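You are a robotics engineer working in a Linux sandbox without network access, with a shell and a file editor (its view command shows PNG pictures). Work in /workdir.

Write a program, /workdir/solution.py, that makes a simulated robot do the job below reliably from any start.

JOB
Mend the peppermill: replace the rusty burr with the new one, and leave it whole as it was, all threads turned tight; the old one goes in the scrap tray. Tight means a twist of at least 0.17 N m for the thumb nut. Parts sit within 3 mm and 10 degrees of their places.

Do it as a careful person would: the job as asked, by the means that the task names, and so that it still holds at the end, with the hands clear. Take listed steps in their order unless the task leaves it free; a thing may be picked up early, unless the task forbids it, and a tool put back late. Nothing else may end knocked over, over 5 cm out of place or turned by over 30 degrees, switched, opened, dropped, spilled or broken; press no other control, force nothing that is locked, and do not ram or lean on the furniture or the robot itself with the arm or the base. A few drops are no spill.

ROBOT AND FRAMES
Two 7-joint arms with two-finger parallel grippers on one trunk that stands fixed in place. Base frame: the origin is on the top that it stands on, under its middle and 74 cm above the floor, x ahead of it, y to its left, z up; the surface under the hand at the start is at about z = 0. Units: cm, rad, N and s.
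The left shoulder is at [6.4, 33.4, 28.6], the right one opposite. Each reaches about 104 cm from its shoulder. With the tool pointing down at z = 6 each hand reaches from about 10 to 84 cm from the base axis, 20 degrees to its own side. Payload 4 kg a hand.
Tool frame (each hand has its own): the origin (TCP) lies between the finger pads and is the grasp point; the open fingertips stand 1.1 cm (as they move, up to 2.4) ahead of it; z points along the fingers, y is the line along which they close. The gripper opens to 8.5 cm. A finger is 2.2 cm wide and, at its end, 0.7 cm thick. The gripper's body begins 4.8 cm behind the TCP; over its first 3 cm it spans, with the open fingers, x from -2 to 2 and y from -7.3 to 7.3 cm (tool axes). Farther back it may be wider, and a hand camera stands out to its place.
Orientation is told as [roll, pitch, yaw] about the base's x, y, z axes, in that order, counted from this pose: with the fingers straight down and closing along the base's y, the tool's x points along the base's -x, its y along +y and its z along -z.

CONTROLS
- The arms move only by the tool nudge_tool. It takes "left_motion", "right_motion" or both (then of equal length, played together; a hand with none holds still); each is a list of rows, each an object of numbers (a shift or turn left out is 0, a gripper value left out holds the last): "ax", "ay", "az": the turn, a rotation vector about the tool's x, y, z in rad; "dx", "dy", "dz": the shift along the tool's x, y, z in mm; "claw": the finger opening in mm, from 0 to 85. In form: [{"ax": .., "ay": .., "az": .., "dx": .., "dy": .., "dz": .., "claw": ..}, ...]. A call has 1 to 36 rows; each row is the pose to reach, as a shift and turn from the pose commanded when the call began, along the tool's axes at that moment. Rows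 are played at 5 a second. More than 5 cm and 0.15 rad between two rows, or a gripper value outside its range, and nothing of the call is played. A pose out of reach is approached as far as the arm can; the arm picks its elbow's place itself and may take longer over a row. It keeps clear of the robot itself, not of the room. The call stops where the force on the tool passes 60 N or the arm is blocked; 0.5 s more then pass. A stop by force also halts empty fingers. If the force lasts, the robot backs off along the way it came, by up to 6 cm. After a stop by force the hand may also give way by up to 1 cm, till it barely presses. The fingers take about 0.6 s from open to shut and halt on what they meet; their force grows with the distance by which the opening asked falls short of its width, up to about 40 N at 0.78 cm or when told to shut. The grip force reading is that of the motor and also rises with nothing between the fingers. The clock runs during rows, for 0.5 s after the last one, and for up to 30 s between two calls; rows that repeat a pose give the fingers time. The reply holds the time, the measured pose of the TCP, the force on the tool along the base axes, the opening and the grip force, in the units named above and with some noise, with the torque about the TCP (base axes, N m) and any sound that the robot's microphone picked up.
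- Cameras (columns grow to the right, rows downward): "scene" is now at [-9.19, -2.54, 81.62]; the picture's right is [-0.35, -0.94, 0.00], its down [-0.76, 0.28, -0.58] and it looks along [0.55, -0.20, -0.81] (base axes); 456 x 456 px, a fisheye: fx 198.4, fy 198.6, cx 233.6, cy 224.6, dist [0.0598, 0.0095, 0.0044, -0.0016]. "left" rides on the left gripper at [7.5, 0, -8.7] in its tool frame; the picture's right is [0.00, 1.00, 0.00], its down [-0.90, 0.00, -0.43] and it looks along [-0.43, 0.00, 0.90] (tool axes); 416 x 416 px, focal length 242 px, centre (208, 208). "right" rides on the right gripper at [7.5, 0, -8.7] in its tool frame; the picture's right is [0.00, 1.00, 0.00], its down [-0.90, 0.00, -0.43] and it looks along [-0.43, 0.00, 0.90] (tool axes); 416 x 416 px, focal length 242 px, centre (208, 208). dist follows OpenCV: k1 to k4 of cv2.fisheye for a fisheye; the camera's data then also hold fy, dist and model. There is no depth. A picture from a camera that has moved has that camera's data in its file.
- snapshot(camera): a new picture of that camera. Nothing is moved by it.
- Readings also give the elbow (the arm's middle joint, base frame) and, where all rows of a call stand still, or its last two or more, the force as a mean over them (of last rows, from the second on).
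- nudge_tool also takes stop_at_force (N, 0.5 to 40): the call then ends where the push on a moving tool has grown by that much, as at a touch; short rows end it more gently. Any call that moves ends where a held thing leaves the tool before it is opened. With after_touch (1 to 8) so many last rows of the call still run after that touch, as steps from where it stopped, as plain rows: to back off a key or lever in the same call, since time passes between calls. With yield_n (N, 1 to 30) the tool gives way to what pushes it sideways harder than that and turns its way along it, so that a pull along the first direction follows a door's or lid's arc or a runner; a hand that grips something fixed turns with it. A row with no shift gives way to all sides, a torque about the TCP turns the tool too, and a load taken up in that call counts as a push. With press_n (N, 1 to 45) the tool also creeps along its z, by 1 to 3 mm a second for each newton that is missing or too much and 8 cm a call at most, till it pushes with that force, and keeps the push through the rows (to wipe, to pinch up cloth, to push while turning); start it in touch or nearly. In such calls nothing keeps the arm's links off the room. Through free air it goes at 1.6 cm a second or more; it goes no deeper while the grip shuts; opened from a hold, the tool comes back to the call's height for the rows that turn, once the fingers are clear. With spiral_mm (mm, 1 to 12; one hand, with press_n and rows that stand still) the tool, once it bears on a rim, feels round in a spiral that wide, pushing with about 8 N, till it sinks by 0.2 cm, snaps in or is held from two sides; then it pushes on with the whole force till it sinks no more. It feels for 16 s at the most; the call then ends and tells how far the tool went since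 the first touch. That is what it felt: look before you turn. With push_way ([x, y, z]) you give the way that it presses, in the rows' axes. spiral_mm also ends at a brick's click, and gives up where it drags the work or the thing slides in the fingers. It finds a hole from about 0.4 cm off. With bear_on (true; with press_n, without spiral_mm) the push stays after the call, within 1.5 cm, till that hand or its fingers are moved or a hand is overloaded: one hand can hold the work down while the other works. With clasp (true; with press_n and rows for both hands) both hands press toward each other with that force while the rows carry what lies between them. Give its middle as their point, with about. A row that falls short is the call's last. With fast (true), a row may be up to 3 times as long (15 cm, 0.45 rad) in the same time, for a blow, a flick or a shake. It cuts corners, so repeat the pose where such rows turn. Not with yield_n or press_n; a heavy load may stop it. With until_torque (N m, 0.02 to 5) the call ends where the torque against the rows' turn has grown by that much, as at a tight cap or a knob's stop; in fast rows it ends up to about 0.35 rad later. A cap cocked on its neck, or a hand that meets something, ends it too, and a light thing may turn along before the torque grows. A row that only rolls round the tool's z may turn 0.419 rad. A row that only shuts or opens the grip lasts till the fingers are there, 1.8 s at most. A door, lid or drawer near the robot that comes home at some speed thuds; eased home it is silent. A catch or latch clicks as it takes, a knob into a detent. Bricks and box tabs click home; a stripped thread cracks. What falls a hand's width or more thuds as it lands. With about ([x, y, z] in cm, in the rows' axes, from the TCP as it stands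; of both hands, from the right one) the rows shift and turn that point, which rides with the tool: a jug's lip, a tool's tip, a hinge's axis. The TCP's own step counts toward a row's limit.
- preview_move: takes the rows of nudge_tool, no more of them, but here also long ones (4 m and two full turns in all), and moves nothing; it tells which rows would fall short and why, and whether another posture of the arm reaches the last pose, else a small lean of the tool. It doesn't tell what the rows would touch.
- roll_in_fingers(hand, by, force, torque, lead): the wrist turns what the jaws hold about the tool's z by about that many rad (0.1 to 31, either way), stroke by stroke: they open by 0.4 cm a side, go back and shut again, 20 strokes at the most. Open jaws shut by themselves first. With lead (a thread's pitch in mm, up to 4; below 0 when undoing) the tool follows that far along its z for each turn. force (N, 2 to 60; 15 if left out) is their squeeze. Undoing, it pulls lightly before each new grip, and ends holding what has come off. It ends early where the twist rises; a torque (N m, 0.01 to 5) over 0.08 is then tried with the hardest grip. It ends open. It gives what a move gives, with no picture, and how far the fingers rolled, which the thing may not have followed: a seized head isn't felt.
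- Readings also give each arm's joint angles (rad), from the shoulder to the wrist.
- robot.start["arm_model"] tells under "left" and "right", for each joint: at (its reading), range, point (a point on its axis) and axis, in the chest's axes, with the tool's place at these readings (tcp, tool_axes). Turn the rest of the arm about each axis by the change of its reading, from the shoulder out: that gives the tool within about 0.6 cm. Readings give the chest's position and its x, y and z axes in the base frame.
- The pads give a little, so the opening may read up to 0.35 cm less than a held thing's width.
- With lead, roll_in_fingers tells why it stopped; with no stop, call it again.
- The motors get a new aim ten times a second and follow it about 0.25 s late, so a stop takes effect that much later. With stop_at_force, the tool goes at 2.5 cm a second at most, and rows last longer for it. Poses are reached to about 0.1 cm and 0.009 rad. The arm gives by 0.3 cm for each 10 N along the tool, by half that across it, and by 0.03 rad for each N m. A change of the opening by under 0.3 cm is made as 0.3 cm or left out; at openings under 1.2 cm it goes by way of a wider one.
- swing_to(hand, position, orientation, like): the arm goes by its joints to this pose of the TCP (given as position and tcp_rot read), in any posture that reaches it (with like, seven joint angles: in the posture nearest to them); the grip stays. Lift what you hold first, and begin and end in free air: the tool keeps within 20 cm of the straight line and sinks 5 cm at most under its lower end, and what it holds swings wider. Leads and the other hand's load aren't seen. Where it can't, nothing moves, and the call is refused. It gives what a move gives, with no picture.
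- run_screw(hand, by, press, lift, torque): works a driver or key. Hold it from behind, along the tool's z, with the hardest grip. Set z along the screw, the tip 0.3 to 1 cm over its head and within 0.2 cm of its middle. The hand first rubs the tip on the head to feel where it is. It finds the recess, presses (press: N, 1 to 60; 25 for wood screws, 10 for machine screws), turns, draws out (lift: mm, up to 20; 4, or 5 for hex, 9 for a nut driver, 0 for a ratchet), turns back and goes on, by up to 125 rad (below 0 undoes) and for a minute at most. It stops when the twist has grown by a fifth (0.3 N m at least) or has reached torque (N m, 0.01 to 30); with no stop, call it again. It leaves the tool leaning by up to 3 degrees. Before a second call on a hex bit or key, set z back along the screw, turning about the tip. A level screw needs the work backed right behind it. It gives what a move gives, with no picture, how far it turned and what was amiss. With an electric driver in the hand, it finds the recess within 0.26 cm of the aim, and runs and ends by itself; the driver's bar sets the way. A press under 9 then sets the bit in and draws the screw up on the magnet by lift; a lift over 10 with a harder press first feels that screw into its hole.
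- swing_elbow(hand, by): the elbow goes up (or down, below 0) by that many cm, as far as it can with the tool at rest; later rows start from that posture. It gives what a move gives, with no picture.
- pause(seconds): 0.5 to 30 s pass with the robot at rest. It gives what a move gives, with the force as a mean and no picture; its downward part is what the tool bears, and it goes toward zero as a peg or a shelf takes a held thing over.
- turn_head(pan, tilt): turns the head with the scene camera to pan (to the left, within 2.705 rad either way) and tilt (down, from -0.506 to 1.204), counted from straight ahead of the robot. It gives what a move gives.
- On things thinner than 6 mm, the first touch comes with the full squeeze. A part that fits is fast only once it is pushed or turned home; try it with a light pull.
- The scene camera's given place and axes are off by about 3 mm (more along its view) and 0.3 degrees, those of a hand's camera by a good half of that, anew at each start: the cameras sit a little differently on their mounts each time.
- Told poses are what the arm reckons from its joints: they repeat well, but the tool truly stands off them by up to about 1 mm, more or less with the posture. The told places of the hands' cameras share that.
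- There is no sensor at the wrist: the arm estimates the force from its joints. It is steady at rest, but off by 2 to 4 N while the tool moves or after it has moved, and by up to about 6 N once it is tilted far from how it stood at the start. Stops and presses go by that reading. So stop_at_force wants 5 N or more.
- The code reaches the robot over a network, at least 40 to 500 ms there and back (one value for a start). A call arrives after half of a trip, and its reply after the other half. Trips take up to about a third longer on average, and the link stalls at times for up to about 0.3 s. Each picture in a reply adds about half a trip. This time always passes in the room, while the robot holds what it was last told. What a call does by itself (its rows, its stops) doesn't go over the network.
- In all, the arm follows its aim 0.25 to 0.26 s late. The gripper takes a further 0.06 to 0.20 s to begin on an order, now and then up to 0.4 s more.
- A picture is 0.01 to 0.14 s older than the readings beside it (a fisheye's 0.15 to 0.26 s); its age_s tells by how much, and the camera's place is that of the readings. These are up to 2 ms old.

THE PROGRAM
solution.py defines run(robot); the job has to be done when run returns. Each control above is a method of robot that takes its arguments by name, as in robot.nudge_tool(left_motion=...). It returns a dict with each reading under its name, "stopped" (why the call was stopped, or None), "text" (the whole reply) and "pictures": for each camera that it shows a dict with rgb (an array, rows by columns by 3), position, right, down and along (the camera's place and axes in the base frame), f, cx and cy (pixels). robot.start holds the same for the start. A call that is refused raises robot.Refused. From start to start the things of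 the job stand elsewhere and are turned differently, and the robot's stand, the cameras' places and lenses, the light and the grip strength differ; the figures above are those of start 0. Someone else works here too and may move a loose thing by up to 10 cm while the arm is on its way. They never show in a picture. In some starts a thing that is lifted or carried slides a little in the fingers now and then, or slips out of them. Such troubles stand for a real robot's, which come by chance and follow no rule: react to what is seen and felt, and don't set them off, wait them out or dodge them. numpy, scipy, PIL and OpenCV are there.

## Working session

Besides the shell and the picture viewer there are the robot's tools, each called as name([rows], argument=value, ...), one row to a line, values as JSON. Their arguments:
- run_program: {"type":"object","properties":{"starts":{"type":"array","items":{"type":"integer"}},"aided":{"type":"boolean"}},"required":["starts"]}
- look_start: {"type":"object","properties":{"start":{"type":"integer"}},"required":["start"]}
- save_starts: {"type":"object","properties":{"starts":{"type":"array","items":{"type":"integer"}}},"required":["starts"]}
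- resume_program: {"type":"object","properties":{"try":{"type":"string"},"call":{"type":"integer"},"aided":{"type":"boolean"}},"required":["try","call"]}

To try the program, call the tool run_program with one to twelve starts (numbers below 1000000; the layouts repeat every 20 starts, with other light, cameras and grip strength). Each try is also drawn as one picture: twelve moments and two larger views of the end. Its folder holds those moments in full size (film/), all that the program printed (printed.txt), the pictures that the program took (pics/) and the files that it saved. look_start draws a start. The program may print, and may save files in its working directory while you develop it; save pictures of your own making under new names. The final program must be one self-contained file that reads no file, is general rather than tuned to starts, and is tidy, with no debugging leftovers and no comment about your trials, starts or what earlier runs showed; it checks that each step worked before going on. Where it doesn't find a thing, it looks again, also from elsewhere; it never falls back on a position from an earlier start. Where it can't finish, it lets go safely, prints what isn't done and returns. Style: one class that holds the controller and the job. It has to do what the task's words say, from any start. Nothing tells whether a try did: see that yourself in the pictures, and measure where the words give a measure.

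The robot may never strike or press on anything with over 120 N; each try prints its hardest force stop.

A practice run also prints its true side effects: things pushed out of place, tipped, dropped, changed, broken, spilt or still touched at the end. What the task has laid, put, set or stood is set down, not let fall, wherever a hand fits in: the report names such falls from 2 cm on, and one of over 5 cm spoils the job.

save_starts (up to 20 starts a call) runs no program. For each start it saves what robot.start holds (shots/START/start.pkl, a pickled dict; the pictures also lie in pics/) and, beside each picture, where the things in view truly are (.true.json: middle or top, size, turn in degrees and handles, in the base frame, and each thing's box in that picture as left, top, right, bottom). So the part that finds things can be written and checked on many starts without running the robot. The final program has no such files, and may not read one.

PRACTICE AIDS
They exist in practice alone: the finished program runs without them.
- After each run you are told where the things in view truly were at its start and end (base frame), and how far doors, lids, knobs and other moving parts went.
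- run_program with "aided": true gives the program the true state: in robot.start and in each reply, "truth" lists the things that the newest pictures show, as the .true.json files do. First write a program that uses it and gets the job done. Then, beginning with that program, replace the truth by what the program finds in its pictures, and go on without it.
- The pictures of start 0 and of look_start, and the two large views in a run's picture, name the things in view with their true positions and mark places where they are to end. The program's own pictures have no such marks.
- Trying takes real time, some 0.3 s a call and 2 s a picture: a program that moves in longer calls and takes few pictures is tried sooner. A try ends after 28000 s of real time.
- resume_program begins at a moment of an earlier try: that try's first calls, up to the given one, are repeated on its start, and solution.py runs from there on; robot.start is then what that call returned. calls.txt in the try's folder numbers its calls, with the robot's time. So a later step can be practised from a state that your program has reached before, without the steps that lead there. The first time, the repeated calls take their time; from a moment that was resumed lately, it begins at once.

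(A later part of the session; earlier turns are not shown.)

```bash
cd /workdir && sed -n 270,660p core.py
```

```text
    def beside(solid, points):
        """How far points lie outside a solid, seen from above."""
        dx, dy, c, s = points[..., 0] - solid.x, points[..., 1] - solid.y, math.cos(solid.yaw), math.sin(solid.yaw)
        return np.hypot(np.maximum(np.abs(c * dx + s * dy) - solid.half[0], 0),
                        np.maximum(np.abs(c * dy - s * dx) - solid.half[1], 0)) - solid.radius

    def table_maps(self):
        """For each cell, the distance to the nearest unknown thing, and to the edge of the bare table top.

        The top is where the wood's grain falls on itself from all sides; the floor beyond it shifts.
        """
        if self.maps is None:
            pale, wood, grain = (self.tally[key] for key in ('pale', 'wood', 'grain'))
            agreement = (cv2.GaussianBlur(grain ** 2 - self.tally['grain squared'], (0, 0), 4)
                         / np.maximum(cv2.GaussianBlur(wood * (wood - 1), (0, 0), 4), 0.3))
            bare = (agreement > 0.15 + 0.5 / np.maximum(wood, 1)) & (wood >= 2)
            solid = ~bare & (pale >= 2) & (pale > wood)
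            for known in STAND + [known for name in self.things for known in self.solids(name)]:
                solid &= self.beside(known, self.ground) > 1.5
            disc = cv2.getStructuringElement(cv2.MORPH_ELLIPSE, (13, 13))
            solid = cv2.morphologyEx(solid.astype(np.uint8), cv2.MORPH_CLOSE, disc)
            solid = cv2.morphologyEx(solid, cv2.MORPH_OPEN, disc, iterations=1)
            bare = cv2.morphologyEx(bare.astype(np.uint8), cv2.MORPH_OPEN, disc)
            bare = cv2.morphologyEx(bare, cv2.MORPH_CLOSE, disc) & (1 - solid)
            self.maps = [CELL * cv2.distanceTransform(mask, cv2.DIST_L2, 5).clip(0, 99) for mask in (1 - solid, bare)]
        return self.maps

    def on_map(self, index, points):
        cells = np.moveaxis((np.asarray(points)[..., :2] - CORNER) / CELL, -1, 0)
        return ndimage.map_coordinates(self.table_maps()[index], cells, order=1, mode='nearest')

    def hand_spheres(self, claw, load):
        """The hand and what it holds, as spheres (x, y, z, radius) in the tool's frame."""
        spheres = [(0, 0, z, 4.2) for z in (-9, -12.5, -16, -20, -24, -28, -32)] + [(8.2, 0, -9.7, 2.8)]
        for side in (1, -1):
            spheres += [(0, side * (claw / 2 + 0.2), 1.0, 1.2), (0, side * (claw / 2 + 1.0), -1.5, 1.6),
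                        (0, side * (claw / 2 + 1.3), -4.3, 1.9), (0, side * 4.8, -7, 2.3),
                        (5.6, side * 2.2, -15, 3.2)]
        if load:
            part = PARTS[load['name']]
            body = [(0, depth, part['radius']) for depth in np.arange(part['grip'] - 0.6 * part['radius'], -1, -2.0)]
            if load['name'] == 'crank':
                body += [(-r * math.cos(load['turn']), 1.3, 1.3) for r in (2.5, 5, KNOB_REACH)]
            c, s = math.cos(load['tilt'] - part['tilt']), math.sin(load['tilt'] - part['tilt'])
            spheres += [(c * x + s * z, 0, c * z - s * x, radius) for x, z, radius in body]
        return np.array(spheres)

    def clearance(self, poses, claw, load=None, ignore=()):
        """How far the hand stays from everything, for each pose."""
        poses = np.asarray(poses, float)
        spheres = self.hand_spheres(claw, load)
        points = poses[..., None, :3] + np.einsum('...ij,sj->...si', self.axes(poses), spheres[:, :3])
        gap = np.hypot(self.on_map(0, points), np.maximum(points[..., 2] - OBSTACLE_HEIGHT, 0))
        skip = {*ignore, load and load['name']}
        solids = STAND + [solid for name in self.things if name not in skip for solid in self.solids(name)]
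        for solid in solids:
            over = np.maximum(points[..., 2] - solid.top, solid.bottom - points[..., 2])
            gap = np.minimum(gap, np.hypot(np.maximum(self.beside(solid, points), 0), np.maximum(over, 0)))
        return (gap - spheres[:, 3]).min(-1)

    def overreach(self, hand, poses):
        span = np.linalg.norm(self.wrist(hand, poses), axis=-1)
        return np.maximum(0, np.maximum(WRIST_RANGE[0] - span, span - WRIST_RANGE[1]))

    def strain(self, hand, poses):
        """0 for an easy pose, more near the ends of the wrist's travel or beyond the arm's range."""
        poses = np.asarray(poses, float)
        arm, bearing = self.wrist(hand, poses), self.bearing(hand, poses)
        span = np.linalg.norm(arm, axis=-1)
        slope = np.arcsin(arm[..., 2] / span) - np.arccos(
            np.clip((FOREARM ** 2 + span ** 2 - UPPER_ARM ** 2) / (2 * FOREARM * span), -1, 1))
        forearm = np.stack([np.cos(slope) * np.cos(bearing), np.cos(slope) * np.sin(bearing), np.sin(slope)], -1)
        bend = np.arccos(np.clip((forearm * self.axes(poses)[..., 2]).sum(-1), -1, 1))
        twist = np.abs(poses[..., 3] - bearing - math.pi)
        return 8 * np.maximum(twist - 2.3, 0) + 30 * np.maximum(bend - 1.8, 0) + 20 * self.overreach(hand, poses)

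    def ways(self, hand, start, goals, claw, load=None):
        """Clear ways (up, across, down) from a pose to any of the goals (pose, cost), the cheapest first."""
        levels = (8, 14, 20, 27, 33, 39)
        ways, costs, owners = [], [], []
        for index, (goal, cost) in enumerate(goals):
            across = goal[:2] - start[:2]
            aside = np.array([-across[1], across[0]]) / max(np.linalg.norm(across), 1e-6)
            for rise, fall, swerve in itertools.product(
                    [start[2]] + [z for z in levels if z > start[2] + 2],
                    [goal[2]] + [z for z in levels if z > goal[2] + 2], (0, 12, -12, 24, -24)):
                up, over = self.raised(start, rise - start[2]), self.raised(goal, fall - goal[2])
                for share, height in ((0.5, (rise + fall) / 2), (0.5, max(rise, fall)), (0, rise), (1, fall)):
                    middle = up + share * (over - up)
                    middle[:3] = [*((up + over)[:2] / 2 + swerve * aside), height]
                    ways.append([start, up, middle, over, goal])
                    costs.append(cost)
                    owners.append(index)
        if not ways:
            return
        ways = np.array(ways)
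        legs = np.diff(ways, axis=1)
        effort = np.maximum(np.linalg.norm(legs[..., :3], axis=-1) / 20, np.abs(legs[..., 3]) / 0.9)
        costs = np.array(costs) + (effort + 0.4 * (effort > 0)).sum(1) + self.strain(hand, ways[:, 1:4]).sum(1) / 3
        beyond = self.overreach(hand, ways).max(1) > self.overreach(hand, start)
        order = [i for i in np.argsort(costs) if not beyond[i]]
        for margin in (3.0, 1.2):
            for first in range(0, len(order), 60):
                batch = order[first:first + 60]
                track = ways[batch, :-1, None] + legs[batch, :, None] * np.linspace(0, 1, 12)[:, None]
                track = track.reshape(len(batch), -1, 5)
                gaps = self.clearance(track, claw, load)
                need = np.minimum(margin, np.minimum(gaps[:, 0], gaps[:, -1]) - 0.15)
                for i in itertools.compress(batch, gaps.min(1) > need):
                    yield owners[i], ways[i, 1:]

    def find_way(self, hand, goals, claw, load=None, lead=()):
        """A way that is clear and in reach. Goals are (poses to run through, cost); lead is a way that comes first."""
        start = lead[-1] if len(lead) else self.pose(hand)
        goals = sorted(goals, key=lambda goal: goal[1] + abs(goal[0][0][3] - start[3]) / 0.9)
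        for first in range(0, min(len(goals), 32), 4):
            group = goals[first:first + 4]
            tries = [0] * len(group)
            for index, way in self.ways(hand, start, [(poses[0], cost) for poses, cost in group], claw, load):
                if tries[index] == 3:
                    continue
                poses = group[index][0]
                if self.in_reach(hand, [*lead, *way, *poses[1:]]):
                    return list(way), poses
                self.log('   refused', np.round(way[-1], 1))
                tries[index] += 1
                if min(tries) == 3:
                    break
        return None

    def follow(self, hand, way):
        """Runs through a way's poses; tells whether it got to the end."""
        way = [self.pose(hand), *way]
        corners = [b for a, b, c in zip(way, way[1:], way[2:]) if not np.allclose(b, (a + c) / 2, atol=0.01)]
        for pose in [*corners, way[-1]]:
            if not np.allclose(pose, self.pose(hand), atol=0.01) and not self.move(hand, pose):
                return False
        return True

    def lift_elbow(self, hand):
        """Keeps the elbow well up, where the arm is out of everything's way."""
        arm = self.wrist(hand, self.pose(hand))
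        span = np.linalg.norm(arm)
        spread = math.acos(np.clip((UPPER_ARM ** 2 + span ** 2 - FOREARM ** 2) / (2 * UPPER_ARM * span), -1, 1))
        sag = SHOULDER[2] + UPPER_ARM * math.sin(math.asin(arm[2] / span) + spread) - self.state[hand + '_elbow'][2]
        if sag > 7:
            self.call('swing_elbow', hand=hand, by=float(sag - 1))

    def go_to(self, hand, poses):
        """Brings the hand to the handiest of these poses; tells whether it got to one."""
        load = self.held if hand == self.hand else None
        claw = self.state[hand + '_gripper_width']
        goals = [goal for pose in poses for goal in self.goal(hand, [self.unwind(hand, pose)], claw, load)]
        found = self.find_way(hand, goals, claw, load)
        return bool(found) and self.follow(hand, found[0])

    def straighten(self):
        """Sets the hand upright and high; if its wrist has flipped, swings the arm back to its first posture."""
        hand, start = self.hand, self.robot.start
        x, y = self.pose(hand)[:2]
        high = self.go_to(hand, [(x, y, 39, yaw, 0) for yaw in np.arange(0, math.tau, math.pi / 4)])
        if high and self.state[hand + '_joint angles'][5] < 0:
            with contextlib.suppress(self.robot.Refused):
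                self.call('swing_to', hand=hand, position=start[hand + '_position'],
                          orientation=start[hand + '_tcp_rot'], like=start[hand + '_joint angles'])
        self.resync(hand)

    def park(self, hand):
        side = SIDE[hand]
        self.go_to(hand, [(30, side * 48, 40, yaw, 0) for yaw in np.arange(0, math.tau, math.pi / 4)])

    # ---------------------------------------------------------------- pictures

    @staticmethod
    def project(view, points):
        """Pixels (column, row) and depths of points; points behind the camera land far outside."""
        local = (np.asarray(points, float) - view['position']) @ view['frame']
        depth = local[..., 2]
        pixels = view['f'] * local[..., :2] / np.maximum(depth, 1e-3)[..., None] + [view['cx'] - 0.5, view['cy'] - 0.5]
        return np.where(depth[..., None] > 1, pixels, -1e3), depth

    @staticmethod
    def sample(image, pixels, outside=0.0):
        return cv2.remap(image, pixels.astype(np.float32), None, cv2.INTER_LINEAR, borderValue=(outside,) * 4)

    @staticmethod
    def finger_length(width):
        """How far the fingertips stand ahead of the TCP; they reach further as they close."""
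        return np.interp(width, (2.4, 5.5, WIDE), (2.4, 2.0, 1.15))

    def fingers(self, hand):
        """The corners of a hand's two fingers."""
        (place, frame), width = self.measured(hand), self.state[hand + '_gripper_width']
        tip, pad = self.finger_length(width), width / 2 - 0.1
        profile = ((pad, tip), (pad + 1.1, tip), (pad, -2), (pad + 4, -2))
        corners = np.array([(x, y, z) for x in (-1.2, 1.2) for y, z in profile])
        return [place + corners * [1, side, 1] @ frame.T for side in (1, -1)]

    def digest(self, hand, picture):
        """Sorts the colours of a hand's picture, finds its edges and adds it to the map."""
        view = dict(picture, frame=np.array([picture[k] for k in ('right', 'down', 'along')]).T)
        view['position'] = picture['position'] + view['frame'] @ self.lens_shift.get(hand, np.zeros(3))
        view['screens'] = [self.outline(view, finger) for finger in self.fingers(hand)]
        log = np.log(cv2.GaussianBlur(picture['rgb'].astype(np.float32), (0, 0), 0.7) + 4)
        red, yellow, light = log[..., 0] - log[..., 1], log[..., 1] - log[..., 2], log.mean(-1)
        warm, hue = red + yellow, red - 0.7 * yellow
        lit = light > math.log(42)
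        woody = lit & (warm > 0.47) & (warm < 1.1) & (np.abs(hue) < 0.11)
        wood = [np.median(x[woody]) for x in (warm, hue, light)] if woody.sum() > 3000 else [0.7, 0.0, 4.7]
        warm, hue, light = (x - float(middle) for x, middle in zip((warm, hue, light), wood))

        def ramp(value, low, high):
            return np.clip((value - low) / (high - low), 0, 1)

        grey, rust, red = ramp(warm, -0.2, -0.35), ramp(hue, 0.1, 0.2) * ramp(hue, 0.58, 0.45), ramp(hue, 0.35, 0.5)
        view.update(warm=warm, light=light, rust=rust, red=red,
                    brass=ramp(0.35 * warm - hue, 0.1, 0.25),
                    steel=grey * ramp(light, -0.4, -0.1),
                    dull=ramp(light - cv2.GaussianBlur(light, (0, 0), 12), -0.03, -0.15) * ramp(warm, 0.25, 0.1),
                    plinth=np.maximum(grey, rust) * ramp(light, 0.6, 0.3),
                    ground=np.maximum(ramp(np.abs(warm), 0.3, 0.18) * ramp(np.abs(hue), 0.13, 0.07), red))
        tones = np.sqrt(cv2.GaussianBlur(picture['rgb'].astype(np.float32), (0, 0), 0.7) + 4) / 5
        tones = np.dstack([tones.mean(-1), 2 * (tones[..., 1] - tones[..., 2]), 3 * (tones[..., 0] - tones[..., 1])])
        slope = cv2.Scharr(tones, -1, 1, 0, scale=1 / 32) + 1j * cv2.Scharr(tones, -1, 0, 1, scale=1 / 32)
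        size = np.linalg.norm(slope, axis=-1)
        edge = (slope ** 2).sum(-1) / ((size + 1e-4) * (size + 0.1))
        view['edge'] = np.dstack([edge.real, edge.imag]).astype(np.float32)
        fresh = all(np.linalg.norm(view['position'] - place) > 6 for place in self.charted)
        if fresh and not self.held and view['position'][2] > 28:
            self.charted.append(view['position'])
            self.chart(view, lit)
        return view

    @staticmethod
    def placed(points, poses):
        """A thing's points in the room, for one pose of it or many."""
        poses = np.asarray(poses, float)[..., None, :]
        c, s = np.cos(poses[..., 3]), np.sin(poses[..., 3])
        x, y, z = points.T
        return np.stack([c * x - s * y + poses[..., 0], s * x + c * y + poses[..., 1], z + poses[..., 2]], -1)

    def outline(self, view, points):
        """The convex outline of points in a picture: its corners' numbers and pixels, and its outward normals."""
        pixels, depth = self.project(view, points)
        order = cv2.convexHull(pixels.astype(np.float32), returnPoints=False)[:, 0]
        if depth.min() < 2 or len(order) < 3:
            return None
        sides = np.roll(pixels[order], -1, 0) - pixels[order]
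        return order, pixels[order], sides[:, ::-1] * [1, -1] / (np.linalg.norm(sides, axis=1)[:, None] + 1e-9)

    def in_sight(self, view, points, screens, margin=1.0):
        """Which points lie within a picture and outside these outlines."""
        pixels = self.project(view, points)[0]
        keep = ((pixels > 1) & (pixels < len(view['rgb']) - 2)).all(1)
        for _, corners, normals in screens:
            keep &= (pixels @ normals.T - (corners * normals).sum(1)).max(1) > margin
        return keep

    def screened(self, view, name):
        """A picture with the outlines of the other things that may hide a thing in it."""
        mill = {'mill', *self.mounted()}
        others = set(self.things) - {'tray'} - (mill if name in mill else {name})
        outlines = (self.outline(view, self.placed(lump, self.things[other]))
                    for other in others for lump, _ in LOOKS[other])
        return dict(view, screens=[*view['screens'], *filter(None, outlines)])

    def probes(self, view, lumps, pose):
        """Where a thing at a pose shows its edges and its colours.

        Gives points in the thing's frame: those of its edges with their directions, those that show each stuff,
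        and those just outside it.
        """
        edges, directions, inside, around = [np.zeros((0, 3))], [[]], {}, [np.zeros((0, 3))]
        across = self.placed(view['frame'].T[:2], [0, 0, 0, -pose[3]])
        screens = list(view['screens'])
        eye = self.placed(view['position'][None] - pose[:3], [0, 0, 0, -pose[3]])
        lumps = sorted(lumps, key=lambda item: (-round(item[0][:, 2].max(), 1), np.linalg.norm(item[0].mean(0) - eye)))
        for lump, stuff in lumps:
            outline = self.outline(view, self.placed(lump, pose))
            if not outline:
                continue
            order, corners, normals = outline
            run = np.append(0, np.cumsum(np.linalg.norm(np.roll(corners, -1, 0) - corners, axis=1)))
            marks = np.linspace(0, run[-1], int(np.clip(run[-1] / 3, 8, 60)), endpoint=False)
            rim = np.stack([np.interp(marks, run, column) for column in lump[[*order, order[0]]].T], -1)
            outward = normals[np.searchsorted(run, marks, 'right') - 1]
            keep = self.in_sight(view, self.placed(rim, pose), screens)
            edges.append(rim[keep])
            directions.append(np.arctan2(outward[keep, 1], outward[keep, 0]))
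            if stuff:
                points = np.vstack([rim - 0.22 * outward @ across, (rim + rim.mean(0))[::2] / 2])[::2]
                points = points[self.in_sight(view, self.placed(points, pose), screens, 0.3)]
                inside[stuff] = np.vstack([inside.get(stuff, points[:0]), points])
            around.append((rim + 0.5 * outward @ across)[::2])
            screens.append(outline)
        around = np.vstack(around)
        around = around[self.in_sight(view, self.placed(around, pose), screens)]
        return np.vstack(edges), np.concatenate(directions), inside, around

    def read(self, view, key, points, poses):
        return self.sample(view[key], self.project(view, self.placed(points, poses))[0])

    def edge_fit(self, view, probes, poses):
        """How well a thing's edges fall on a picture's, from 0 to 1, for each pose."""
        edges, directions = probes[:2]
        if len(edges) < 8:
            return np.zeros(len(poses))
        expected = np.stack([np.cos(2 * directions), np.sin(2 * directions)], -1)
        return (self.read(view, 'edge', edges, poses) * expected).sum(-1).mean(-1)

    def colour_fit(self, view, probes, poses):
        """How well a picture shows a thing's colours on it and not round it, from 0 to 1, for each pose."""
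        inside, around = {stuff: points for stuff, points in probes[2].items() if len(points)}, probes[3]
        if not inside or len(around) < 4:
            return np.zeros(len(poses))
        shown = np.prod([self.read(view, stuff, points, poses).mean(-1) for stuff, points in inside.items()], 0)
        spilt = np.max([self.read(view, stuff, around, poses).mean(-1) for stuff in inside], 0)
        grounded = self.read(view, 'ground', around, poses).mean(-1)
        return shown ** (1 / len(inside)) * (1 - spilt) * (0.15 + 0.85 * grounded)

    def refine(self, views, lumps, pose, freedoms):
        """Shifts a pose by up to each of its freedoms till the thing's edges fit the pictures best; and how well."""
        pose, freedoms = np.array(pose, float), np.array(freedoms, float)
        count = {1: 12, 2: 8, 3: 6, 4: 3}[len(freedoms)]
        while np.abs(freedoms[:, :3]).max() > 0.04 or np.abs(freedoms[:, 3]).max() > 0.006:
            grid = itertools.product(np.linspace(-1, 1, 2 * count + 1), repeat=len(freedoms))
            poses = pose + np.array(list(grid)) @ freedoms
            scores = np.mean([self.edge_fit(view, self.probes(view, lumps, pose), poses) for view in views], 0)
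            pose, freedoms, count = poses[scores.argmax()], freedoms * 1.5 / count, min(count, 4)
        return pose, scores.max()

    def hunt(self, views, lumps, centre, reach, turns=(0.0,), step=0.4):
        """Poses within reach of a centre at which the pictures show a thing's colours, the likeliest first."""
        tile = np.array([(x, y, 0, 0) for x, y in itertools.product(step * np.arange(-12, 13), repeat=2)])
        offsets = 25 * step * np.arange(-round(reach / step / 25), round(reach / step / 25) + 1)
        found = []
        for x, y, turn in itertools.product(centre[0] + offsets, centre[1] + offsets, turns):
            pose = np.array([x, y, 0, turn])
            poses, total, weight = pose + tile, np.zeros(len(tile)), np.full(len(tile), 0.6)
            for view in views:
                seen = self.in_sight(view, poses[:, :3] + [0, 0, 1.5], view['screens'])
                if seen.any():
                    probes = self.probes(dict(view, screens=[]), lumps, poses[seen].mean(0))
                    total, weight = total + self.colour_fit(view, probes, poses) * seen, weight + seen
            scores = total / weight
            found += [(scores[i], poses[i]) for i in np.argsort(-scores)[:30] if scores[i] > 0.06]
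        best = []
        for _, pose in sorted(found, key=lambda item: -item[0]):
            if all(np.linalg.norm((pose - other)[:2]) > 2.5 for other in best):
                best.append(pose)
        return best[:8]

    def chart(self, view, lit):
        """Lays a picture on the table's plane and adds it to the map."""
        pixels = self.project(view, self.ground)[0]
        warm, light = (self.sample(view[key], pixels, 9.0) for key in ('warm', 'light'))
        lit = self.sample(lit.astype(np.float32), pixels) > 0.9
        wood = cv2.erode(((np.abs(warm) < 0.27) & (np.abs(light) < 0.7)).astype(np.float32), np.ones((3, 3)))

        def smooth(image, sigma):
            weight = np.maximum(cv2.GaussianBlur(wood, (0, 0), sigma), 1e-3)
            return cv2.GaussianBlur(image * wood, (0, 0), sigma) / weight

        grain = smooth(light, 0.7) - smooth(light, 2.5)
        grain *= wood / np.sqrt(smooth(grain ** 2, 5) + 1e-5)
        pale = lit & (warm < -0.27)
        for key, image in (('pale', pale), ('wood', wood), ('grain', grain), ('grain squared', grain ** 2)):
            self.tally[key] += image
        self.maps = None

    def look(self, hand):
        self.holding()
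        return self.digest(hand, self.robot.snapshot(camera=hand)['pictures'][hand])

    def survey(self, spots):
        """Looks over the table with both hands, each from these spots on its own side."""
        views = []
        for hand in sorted(SIDE, key=lambda h: -SIDE[h] * self.pose(h)[1]):
            unwound = self.pose(hand)[3] - self.bearing(hand, self.pose(hand)) < math.pi
            for x, y, twist in spots:
                spot = np.array([x, SIDE[hand] * y, 38, 0, 0], float)
                spot[3] = self.bearing(hand, spot) + (twist if unwound else math.tau - twist)
                if self.go_to(hand, [spot]):
                    views.append(self.look(hand))
        return views

    # ---------------------------------------------------------------- finding things

    def on_mill(self, name):
        return self.things[name][2] > 5 and np.linalg.norm(self.things[name][:2] - self.things['mill'][:2]) < 2
```

```bash
cd /workdir && sed -n 660,1070p core.py
```

```text
    def in_tray(self, place):
        return 'tray' in self.things and self.beside(self.solids('tray')[0]._replace(half=(3, 3)), place) < 0

    def mounted(self, but=None):
        return [name for name in PARTS if name in self.things and self.on_mill(name)
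                and name not in (but, self.held and self.held['name'])]

    def mill_lumps(self, names):
        """The mill's lumps with these parts on it."""
        lumps = list(LOOKS['mill'])
        for name in names:
            turn = self.things[name][3] - self.things['mill'][3]
            lumps += [(self.placed(lump, [0, 0, self.things[name][2], turn]), stuff) for lump, stuff in LOOKS[name]]
        return lumps

    def note(self, name, pose):
        """Notes where a thing is; the parts on the mill go with it."""
        for part in self.mounted() if name == 'mill' else ():
            self.things[part] = self.things[part] + pose - self.things['mill']
        self.things[name] = np.array(pose, float)

    def lumps(self, name, fall):
        return fall.lumps or (self.mill_lumps(self.mounted()) if name == 'mill' else LOOKS[name])

    def turns(self, name, fall):
        """The yaws to try for a thing; one that looks the same from all sides keeps the yaw that it had."""
        if name == 'crank':
            return np.arange(0, math.tau, 0.3)
        return np.arange(0, math.tau, 0.6) if 0 < fall.lean < math.pi else [self.things[name][3]]

    def fit(self, name, views, pose, fall=UPRIGHT, rough=False):
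        """Fits a thing on the table to the pictures that show it."""
        lumps, large = self.lumps(name, fall), name not in PARTS
        pose = np.array([*pose[:2], TRAY_FLOOR if not large and self.in_tray(pose) else 0, pose[3]])
        enough = 11 if name == 'nut' or fall.lean else 20
        views = [view for view in views if len(self.probes(view, lumps, pose)[0]) > enough]
        if not views:
            return Fit(pose, 0.0, 0.0, 0)
        if large and rough:
            pose = self.refine(views, lumps, pose, [[3, 0, 0, 0], [0, 3, 0, 0], [0, 0, 0, 0.8]])[0]
        turn = [[0, 0, 0, 0.06 if large else 0.25]] * (large or len(self.turns(name, fall)) > 1)
        pose, edges = self.refine(views, lumps, pose, [[0.8, 0, 0, 0], [0, 0.8, 0, 0]] + turn)
        colours = np.mean([self.colour_fit(view, self.probes(view, lumps, pose), pose[None]) for view in views])
        self.log('  fit', name, round(fall.lean, 2), np.round(pose, 2), len(views), round(edges, 2), round(colours, 2))
        return Fit(pose, 0.0 if self.taken(name, pose) else edges, colours, len(views))

    def track(self, name, view):
        """Finds a standing thing again close to where it was; tells whether it is there."""
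        fit = self.fit(name, [self.screened(view, name)], self.things[name])
        found = fit.edges > (0.44 if name == 'crank' else 0.35)
        if found:
            self.note(name, fit.pose)
        return found

    def locate(self, name, views, place, reach, fall=UPRIGHT):
        """Finds a thing within reach of a place, in two pictures at least; tells whether it did."""
        views = [self.screened(view, name) for view in views]
        step, least = {'mill': (0.8, 0.27), 'tray': (0.8, 0.45)}.get(name, (0.4, 0.22 if fall.lean else 0.38))
        fits = [self.fit(name, views, pose, fall, rough=True)
                for pose in self.hunt(views, self.lumps(name, fall), place, reach, self.turns(name, fall), step)]
        fits = [fit for fit in fits if fit.views >= 2 and fit.edges > least and fit.colours > 0.06]
        if fits:
            self.note(name, max(fits, key=lambda fit: fit.edges ** 2 * fit.colours).pose)
        return bool(fits)

    def taken(self, name, pose):
        """Whether another thing is known to stand at this place."""
        solids = (solid for other in self.things if other not in (name, 'tray') for solid in self.solids(other))
        return name in PARTS and any(solid.bottom < 1 and self.beside(solid, pose) < 0.5 for solid in solids)

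    def locate_mounted(self, name, view):
        """Finds how a part sits on the mill; tells whether it is there at all."""
        mill, below = self.things['mill'], self.mounted(but=name)
        if name == 'crank':
            mill[3] = self.refine([view], self.mill_lumps(below), mill, [[0, 0, 0, 0.2]])[0][3]
        turn = self.things[name][3] if name == 'crank' else mill[3]
        freedoms = [[0, 0, 0.9, 0]] + [[0, 0, 0, 0.3]] * (name == 'crank')
        pose, score = self.refine([view], LOOKS[name], [*mill[:2], PARTS[name]['seat'] + 0.4, turn], freedoms)
        if pose[2] < PARTS[name]['seat'] + PARTS[name]['slack']:
            pose[2] = PARTS[name]['seat']
        self.things[name] = pose

        def evidence(names):
            probes = self.probes(view, self.mill_lumps(names), mill)
            return (self.edge_fit(view, probes, mill[None])[0] - 0.25) * len(probes[0])

        self.log('  mounted?', name, np.round([pose[2], score, evidence(below + [name]), evidence(below)], 2))
        return score > 0.26 and evidence(below + [name]) > evidence(below)

    def spot(self, name):
        """Looks for a part from where the hand is; tells whether it is about where it should be."""
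        view = self.look(self.hand)
        if self.on_mill(name):
            return self.track('mill', view) and self.locate_mounted(name, view)
        return self.track(name, view)

    def circle(self, place, height=VIEW_HEIGHT):
        """Pictures of a place from above, or from as near as the arm reaches, from one side after the other."""
        over = np.array([*place[:2], height, 0, 0])
        arm = self.wrist(self.hand, over)
        over[:2] -= arm[:2] * max(0, 1 - math.sqrt((WRIST_RANGE[1] - 1) ** 2 - arm[2] ** 2) / np.linalg.norm(arm[:2]))
        yaws = self.bearing(self.hand, over) + np.arange(math.pi / 4, math.tau, math.pi / 2)
        for yaw in yaws if self.yaw[self.hand] < yaws.mean() else yaws[::-1]:
            if self.go_to(self.hand, [over + [0, 0, 0, yaw, 0]]):
                yield self.look(self.hand)

    def inspect(self, name):
        """Looks closely at a part on the table and gives the way that it rests, or None if it isn't there."""
        views, place = [], self.things[name]
        for height in PARTS[name]['height'] + np.array([8, 14, 22]):
            if len(views) < 3:
                views += [self.screened(view, name) for view in self.circle(place, height)]
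        if not views:
            return None
        fits = []
        for fall in (UPRIGHT, *FALLS[name]):
            for turn in self.turns(name, fall):
                pose = self.refine(views, self.lumps(name, fall), [*place[:3], turn], NEARBY)[0]
                fits.append((self.fit(name, views, pose, fall), fall))
        fit, fall = max(fits, key=lambda item: item[0].edges + 0.03 * (item[1] is UPRIGHT))
        self.log('INSPECT', name, len(views), np.round(fit.pose, 2), np.round([max(f.edges for f, g in fits if g is h) for h in (UPRIGHT, *FALLS[name])], 2))
        if fit.edges < 0.25:
            return None
        self.note(name, fit.pose)
        return fall

    def look_about(self, name):
        """Looks from more and more places till a thing is found; gives the way that it rests."""
        for place in [self.things[name][:2], self.things['mill'][:2], *self.things['mill'][:2] + AROUND]:
            views = []
            for view in self.circle(place):
                views.append(view)
                if len(views) > 1 and self.locate(name, views, place, 20):
                    # From afar, the nut and the cover look much the same whichever way up they are.
                    return name in ('nut', 'cover') and self.inspect(name) or UPRIGHT
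            for fall in FALLS.get(name, ()):
                found = self.locate(name, views, place, 20, fall) and self.inspect(name)
                if found:
                    return found
        raise RuntimeError(f'the {name} is not to be found anywhere')

    def search(self, name):
        """Finds a part again that has moved or fallen, on the mill or on the table, and stands it up if need be."""
        self.set_claw(self.hand, WIDE)
        self.call('pause', seconds=1.0)
        if np.linalg.norm((self.things[name] - self.things['mill'])[:2]) < 4:
            self.things[name] = self.things['mill'] + [0, 0, PARTS[name]['seat'], 0]
            for view in itertools.islice(self.circle(self.things['mill']), 2):
                if not self.track('mill', view):
                    self.look_about('mill')
                elif self.locate_mounted(name, view):
                    return
        self.things[name][2] = 0
        for _ in range(6):
            fall = self.look_about(name)
            if fall is UPRIGHT or name == 'old burr' and self.in_tray(self.things[name]):
                return
            self.stand_up(name, fall)
            self.straighten()
        raise RuntimeError(f'the {name} has fallen over and does not stand up again')

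    def calibrate(self, views):
        """Finds the mill's place and the camera's true seat on the hand, from pictures all round the mill."""
        lumps = self.mill_lumps(self.mounted())
        rows, places, yaws = [np.c_[np.zeros((3, 2)), 0.3 * np.eye(3)]], [np.zeros(3)], []
        for view in views:
            pose = self.refine([view], lumps, self.things['mill'], [[0.8, 0, 0, 0], [0, 0.8, 0, 0], [0, 0, 0, 0.04]])[0]
            sight = pose[:3] + [0, 0, 16] - view['position']
            freedoms = [[0.1, 0, 0, 0], [0, 0.1, 0, 0], [0, 0, 0, 0.015], [*0.5 * sight / sight[2], 0]]
            pose, score = self.refine([view], lumps, pose, freedoms)
            if score > 0.33:
                rows.append(np.c_[np.eye(3, 2), -view['frame']])
                places.append(pose[:3])
                yaws.append(pose[3])
        if len(yaws) < 2:
            raise RuntimeError('the mill cannot be seen well from two sides')
        solution = np.linalg.lstsq(np.vstack(rows), np.concatenate(places), rcond=None)[0]
        self.log('CAL', np.round(solution, 2), np.round(np.degrees(yaws), 1), np.round(np.abs(np.vstack(rows) @ solution - np.concatenate(places)).max(), 2))
        self.note('mill', np.array([*solution[:2], 0, np.mean(yaws)]))
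        self.lens_shift[self.hand] = solution[2:]

    def find_things(self):
        """Finds the mill, the tray and the new burr, and gives the job to the hand on the mill's side."""
        views = [self.digest(hand, self.robot.start['pictures'][hand]) for hand in SIDE] + self.survey(SURVEY)
        self.things['mill'] = np.array([*TABLE_MIDDLE, 0, 0])
        for name in ('old burr', 'barrel', 'cover', 'nut'):
            self.things[name] = self.things['mill'] + [0, 0, PARTS[name]['seat'], 0]
        if not (self.locate('mill', views, TABLE_MIDDLE, 60)
                or self.locate('mill', self.survey(SECOND_SURVEY), TABLE_MIDDLE, 60)):
            raise RuntimeError('the mill is not to be found')
        self.hand, other = sorted(SIDE, key=lambda hand: SIDE[hand] * (10 - self.things['mill'][1]))
        self.park(other)
        close = list(self.circle(self.things['mill']))
        if not self.locate('mill', close, self.things['mill'], 10):
            raise RuntimeError('the mill is not to be found')
        # The mill's yaw is counted along its crank.
        mill, seat = self.things['mill'], PARTS['crank']['seat']
        quarters = [self.refine(close, LOOKS['crank'], mill + [0, 0, seat, turn], [[0, 0, 0, 0.25]])[1]
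                    for turn in np.arange(4) * math.pi / 2]
        self.note('mill', mill + [0, 0, 0, np.argmax(quarters) * math.pi / 2])
        self.things['crank'] = self.things['mill'] + [0, 0, seat, 0]
        self.calibrate(close)
        for name in ('tray', 'new burr'):
            self.things[name] = self.things['mill'].copy()
            if not self.locate(name, views + close, self.things['mill'], 55):
                self.look_about(name)

    def find_room(self):
        """Looks over the table round the mill until it is known to have good room for the parts."""
        for place in self.things['mill'][:2] + AROUND:
            if sum(cost < 6 for _, cost in self.free_spots(self.hand, 'cover')) < 12:
                list(self.circle(place))

    # ---------------------------------------------------------------- where to grip and where to put

    def tool_pose(self, hand, where, yaw, tilt, offset):
        """The pose that has a part, held at this offset in the tool's frame, at a place."""
        pose = np.array([0, 0, 0, yaw, tilt], float)
        pose[:3] = where[:3] - self.axes(pose) @ offset
        return self.unwind(hand, pose)

    def grip_pose(self, hand, name, where, yaw, tilt):
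        """The pose that has the pads on a standing part and the fingertips just clear of what it stands on."""
        part = PARTS[name]
        back = part['back'] + 1.6 * math.tan(tilt - part['tilt'])
        height = max(part['grip'], self.finger_length(part['width']) * math.cos(tilt) + 1.1 * abs(math.sin(tilt)) + 0.1)
        return self.tool_pose(hand, where, yaw, tilt, self.axes([0, 0, 0, 0, tilt]).T @ [back, 0, -height])

    def goal(self, hand, poses, claw, load, ignore=(), cost=0.0, room=0.8):
        """A goal of the planner, if the hand has room at each of its poses: as a list of one, else empty."""
        track = np.linspace(poses[0], poses[-1], 6)
        if self.overreach(hand, track).max() > 0:
            return []
        gap = self.clearance(track, claw, load, ignore).min()
        return [(poses, cost + self.strain(hand, track).max() + 2.5 * max(0, 3.5 - gap))] if gap > room else []

    def grip_goals(self, hand, name, room, leans):
        part, where = PARTS[name], self.things[name]
        mounted = self.on_mill(name)
        ignore = [name] + [n for n in self.things if mounted and (n == 'mill' or n in PARTS and self.on_mill(n))]
        goals = []
        for turn, lean in itertools.product(np.arange(0, math.tau, math.pi if name == 'crank' else math.pi / 8), leans):
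            grip = self.grip_pose(hand, name, where, where[3] - turn, part['tilt'] + lean)
            top = max(where[2] + part['height'], SHAFT_TOP if mounted else 0)
            hover = self.raised(grip, top + (5.5 if part['tilt'] else 6.5) - grip[2])
            cost = 10.0 * abs(lean)
            if name == 'nut' and mounted:
                cost = abs(grip[3] - self.bearing(hand, grip) - math.pi)
            goals += self.goal(hand, [hover, grip], part['claw'], None, ignore, cost, room)
        return goals

    def put_goals(self, hand, load, target, room):
        """The ways to put a held part on the mill, in the tray or on a free spot of the table."""
        name = load['name']
        part, goals = PARTS[name], []
        yaws = np.arange(0, math.tau, math.pi / 8)
        if target == 'mill':
            seat = np.array([*self.things['mill'][:2], part['seat']])
            ignore = ['mill'] + [n for n in PARTS if n in self.things and self.on_mill(n)]
            home = self.things['mill'][3] - load['turn']
            for turn in [0] if name == 'crank' else yaws:
                pose = self.tool_pose(hand, seat, home + turn, load['tilt'], load['offset'])
                cost = 20.0 * (turn > 0 and name in ('barrel', 'cover'))
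                if name == 'nut':
                    cost = 2 * abs(pose[3] - self.bearing(hand, pose) - math.pi - 1)
                hover = self.raised(pose, SHAFT_TOP + 2.5 - part['seat'])
                goals += self.goal(hand, [hover, pose], part['claw'], load, ignore, cost, room)
        elif target == 'tray':
            tray = self.things['tray']
            for yaw, short in itertools.product(yaws, (0, 1.5)):
                where = [tray[0] - short * math.cos(yaw), tray[1] - short * math.sin(yaw), 0.4]
                pose = self.tool_pose(hand, where, yaw, load['tilt'], load['offset'])
                goals += self.goal(hand, [self.raised(pose, 5), pose], part['claw'], load, ['tray'], 2 * short, room)
        else:
            for spot, cost in self.free_spots(hand, name):
                options = []
                for yaw in yaws[::2]:
                    knob = spot + KNOB_REACH * np.array([math.cos(yaw + load['turn']), math.sin(yaw + load['turn'])])
                    if name != 'crank' or self.room_at(knob) > 2.5 + room:
                        pose = self.tool_pose(hand, [*spot, 0], yaw, load['tilt'], load['offset'])
                        poses = [self.raised(pose, 4), pose]
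                        options += self.goal(hand, poses, part['claw'] + 0.6, load, [], cost, room)
                goals += sorted(options, key=lambda goal: goal[1] + abs(goal[0][0][3] - self.yaw[hand]) / 0.9)[:2]
        return goals

    def room_at(self, points, skip=None):
        """How much bare table lies round points."""
        room = self.on_map(1, np.atleast_2d(points))
        known = [solid for name in self.things if name != skip and not (self.held and name == self.held['name'])
                 for solid in self.solids(name)]
        for solid in STAND + self.blocked + known:
            if solid.bottom < 10:
                room = np.minimum(room, self.beside(solid, np.atleast_2d(points)))
        return room

    def free_spots(self, hand, name):
        """Spots on the bare table, near the mill and out of the way of the burr and the tray, with their costs."""
        points = self.ground[::3, ::3, :2].reshape(-1, 2)
        room = self.room_at(points, name) - PARTS[name]['radius']
        from_mill = np.linalg.norm(points - self.things['mill'][:2], axis=1)
        from_shoulder = np.linalg.norm(points - SHOULDER[:2] * [1, SIDE[hand]], axis=1)
        from_other_arm = np.linalg.norm(points - SHOULDER[:2] * [1, -SIDE[hand]], axis=1)
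        cost = from_mill / 8 + 1.2 * np.maximum(5.5 - room, 0) + 0.4 * np.maximum(9 - self.on_map(0, points), 0)
        cost += 0.4 * np.maximum(np.abs(from_shoulder - 50) - 14, 0) + 0.3 * np.maximum(from_mill - 28, 0)
        cost += 0.4 * np.maximum(20 - from_other_arm, 0)
        for other in {'new burr', 'tray'} - {name}:
            keep_off = 21 if name == 'barrel' else 14
            cost += 0.5 * np.maximum(keep_off - np.linalg.norm(points - self.things[other][:2], axis=1), 0)
        cost[(room < 2.2) | (from_shoulder < 27) | (from_shoulder > 70)] = np.inf
        spots = []
        while len(spots) < 30 and np.isfinite(cost.min()):
            best = cost.argmin()
            spots.append((points[best], cost[best]))
            cost[np.linalg.norm(points - points[best], axis=1) < 3.5] = np.inf
        return spots

    def load_of(self, name, pose):
        """How a part lies in a hand that grips it at a pose."""
        apart = self.things[name] - pose[:4]
        return dict(name=name, offset=self.axes(pose).T @ apart[:3], turn=apart[3], tilt=pose[4])

    def lifted(self, name, grip):
        return self.raised(grip, SHAFT_TOP + 2.5 - self.things[name][2] if self.on_mill(name) else 4)

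    def plan_fetch(self, name, target, leans):
        """Chooses a hand and a grip that serve both for taking a part and for putting it down."""
        for room, hand in itertools.product((0.7, -0.5), sorted(SIDE, key=lambda h: h != self.hand)):
            goals = self.grip_goals(hand, name, room, leans)
            if goals and hand != self.hand:
                self.park(self.hand)
                self.hand = hand
                if hand not in self.lens_shift:
                    self.calibrate(list(self.circle(self.things['mill'])))
                    goals = self.grip_goals(hand, name, room, leans)
            for _ in range(3):
                found = self.find_way(hand, goals, WIDE)
                if not found:
                    break
                way, (_, grip) = found
                load = self.load_of(name, grip)
                lead = [*way, grip, self.lifted(name, grip)]
                places = self.put_goals(hand, load, target, room + 0.5)
                if self.find_way(hand, places, PARTS[name]['width'], load, lead):
                    return way, grip
                goals = [goal for goal in goals if goal[0][1] is not grip]
        return None

    # ---------------------------------------------------------------- taking and putting

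    def feel_down(self, to, force=6.0, step=0.45):
        """Sinks gently till the hand touches something or its TCP is at this height; gives the height reached."""
        pose = self.pose(self.hand)
        self.move(self.hand, self.raised(pose, to - pose[2]), step=step, stop_at_force=force)
        return self.state[self.hand + '_position'][2]

    def rise(self, by, step=3.0, **options):
        return self.move(self.hand, self.raised(self.pose(self.hand), by), step=step, **options)

    def holding(self):
        """Whether the fingers still have the part; notes where it is, or was last."""
        if self.held:
            name, (place, frame) = self.held['name'], self.measured(self.hand)
            self.things[name] = np.append(place + frame @ self.held['offset'], self.yaw[self.hand] + self.held['turn'])
            if abs(self.state[self.hand + '_gripper_width'] - PARTS[name]['width']) > 0.6:
                self.log('LOST', name)
                self.held = None
        return self.held is not None

    def take(self, name, target):
        """Grips a part where it is and lifts it; tells whether it is held so that it can go to its target.

        One that stands far out or close to something is taken with a leaning hand, to be put on a better spot first.
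        """
        part = PARTS[name]
        plan = direct = self.plan_fetch(name, target, [0])
        if not plan and not self.on_mill(name):
            plan = self.plan_fetch(name, 'table', [0] if part['tilt'] else LEANS)
        if not plan:
            raise RuntimeError(f'neither hand finds a way to move the {name}')
        hand, (way, grip) = self.hand, plan
        if self.claw[hand] < WIDE - 0.1:
            self.set_claw(hand, WIDE)
        if not self.follow(hand, way):
            return False
        self.lift_elbow(hand)
        expected = self.things[name].copy()
        if not self.spot(name):
            return False
        mounted = self.on_mill(name)
        turned = self.things[name][3] - expected[3] if name == 'crank' else 0
        grip = self.grip_pose(hand, name, self.things[name], grip[3] + turned, grip[4])
        above = SHAFT_TOP + 3.5 if part['tilt'] and mounted else self.things[name][2] + part['height'] + 3.2
        self.move(hand, self.raised(grip, above - grip[2]), step=1.5, claw=part['claw'])
        if part['tilt']:
            self.feel_down(grip[2] + 0.4, force=9)
            floor = self.feel_down(grip[2] - 0.6, force=5, step=0.12)
            arrived = abs(floor + 0.2 - grip[2]) < 0.45
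            self.rise(floor + 0.2 - self.pose(hand)[2])
        else:
            arrived = self.feel_down(grip[2], force=9) < grip[2] + 0.25
        if arrived:
            if name == 'nut' and mounted:
                self.unscrew()
            else:
                # The fingers reach past the cover; they must not close on the barrel under it.
                self.set_claw(hand, part['width'] - 0.4 if name == 'cover' and mounted else 0)
            self.held = self.load_of(name, np.array([*self.measured(hand)[0], self.pose(hand)[3], grip[4]]))
            self.held['offset'][1] = 0
            if name == 'nut' and direct:
                self.held['offset'][2] = part['grip']
```

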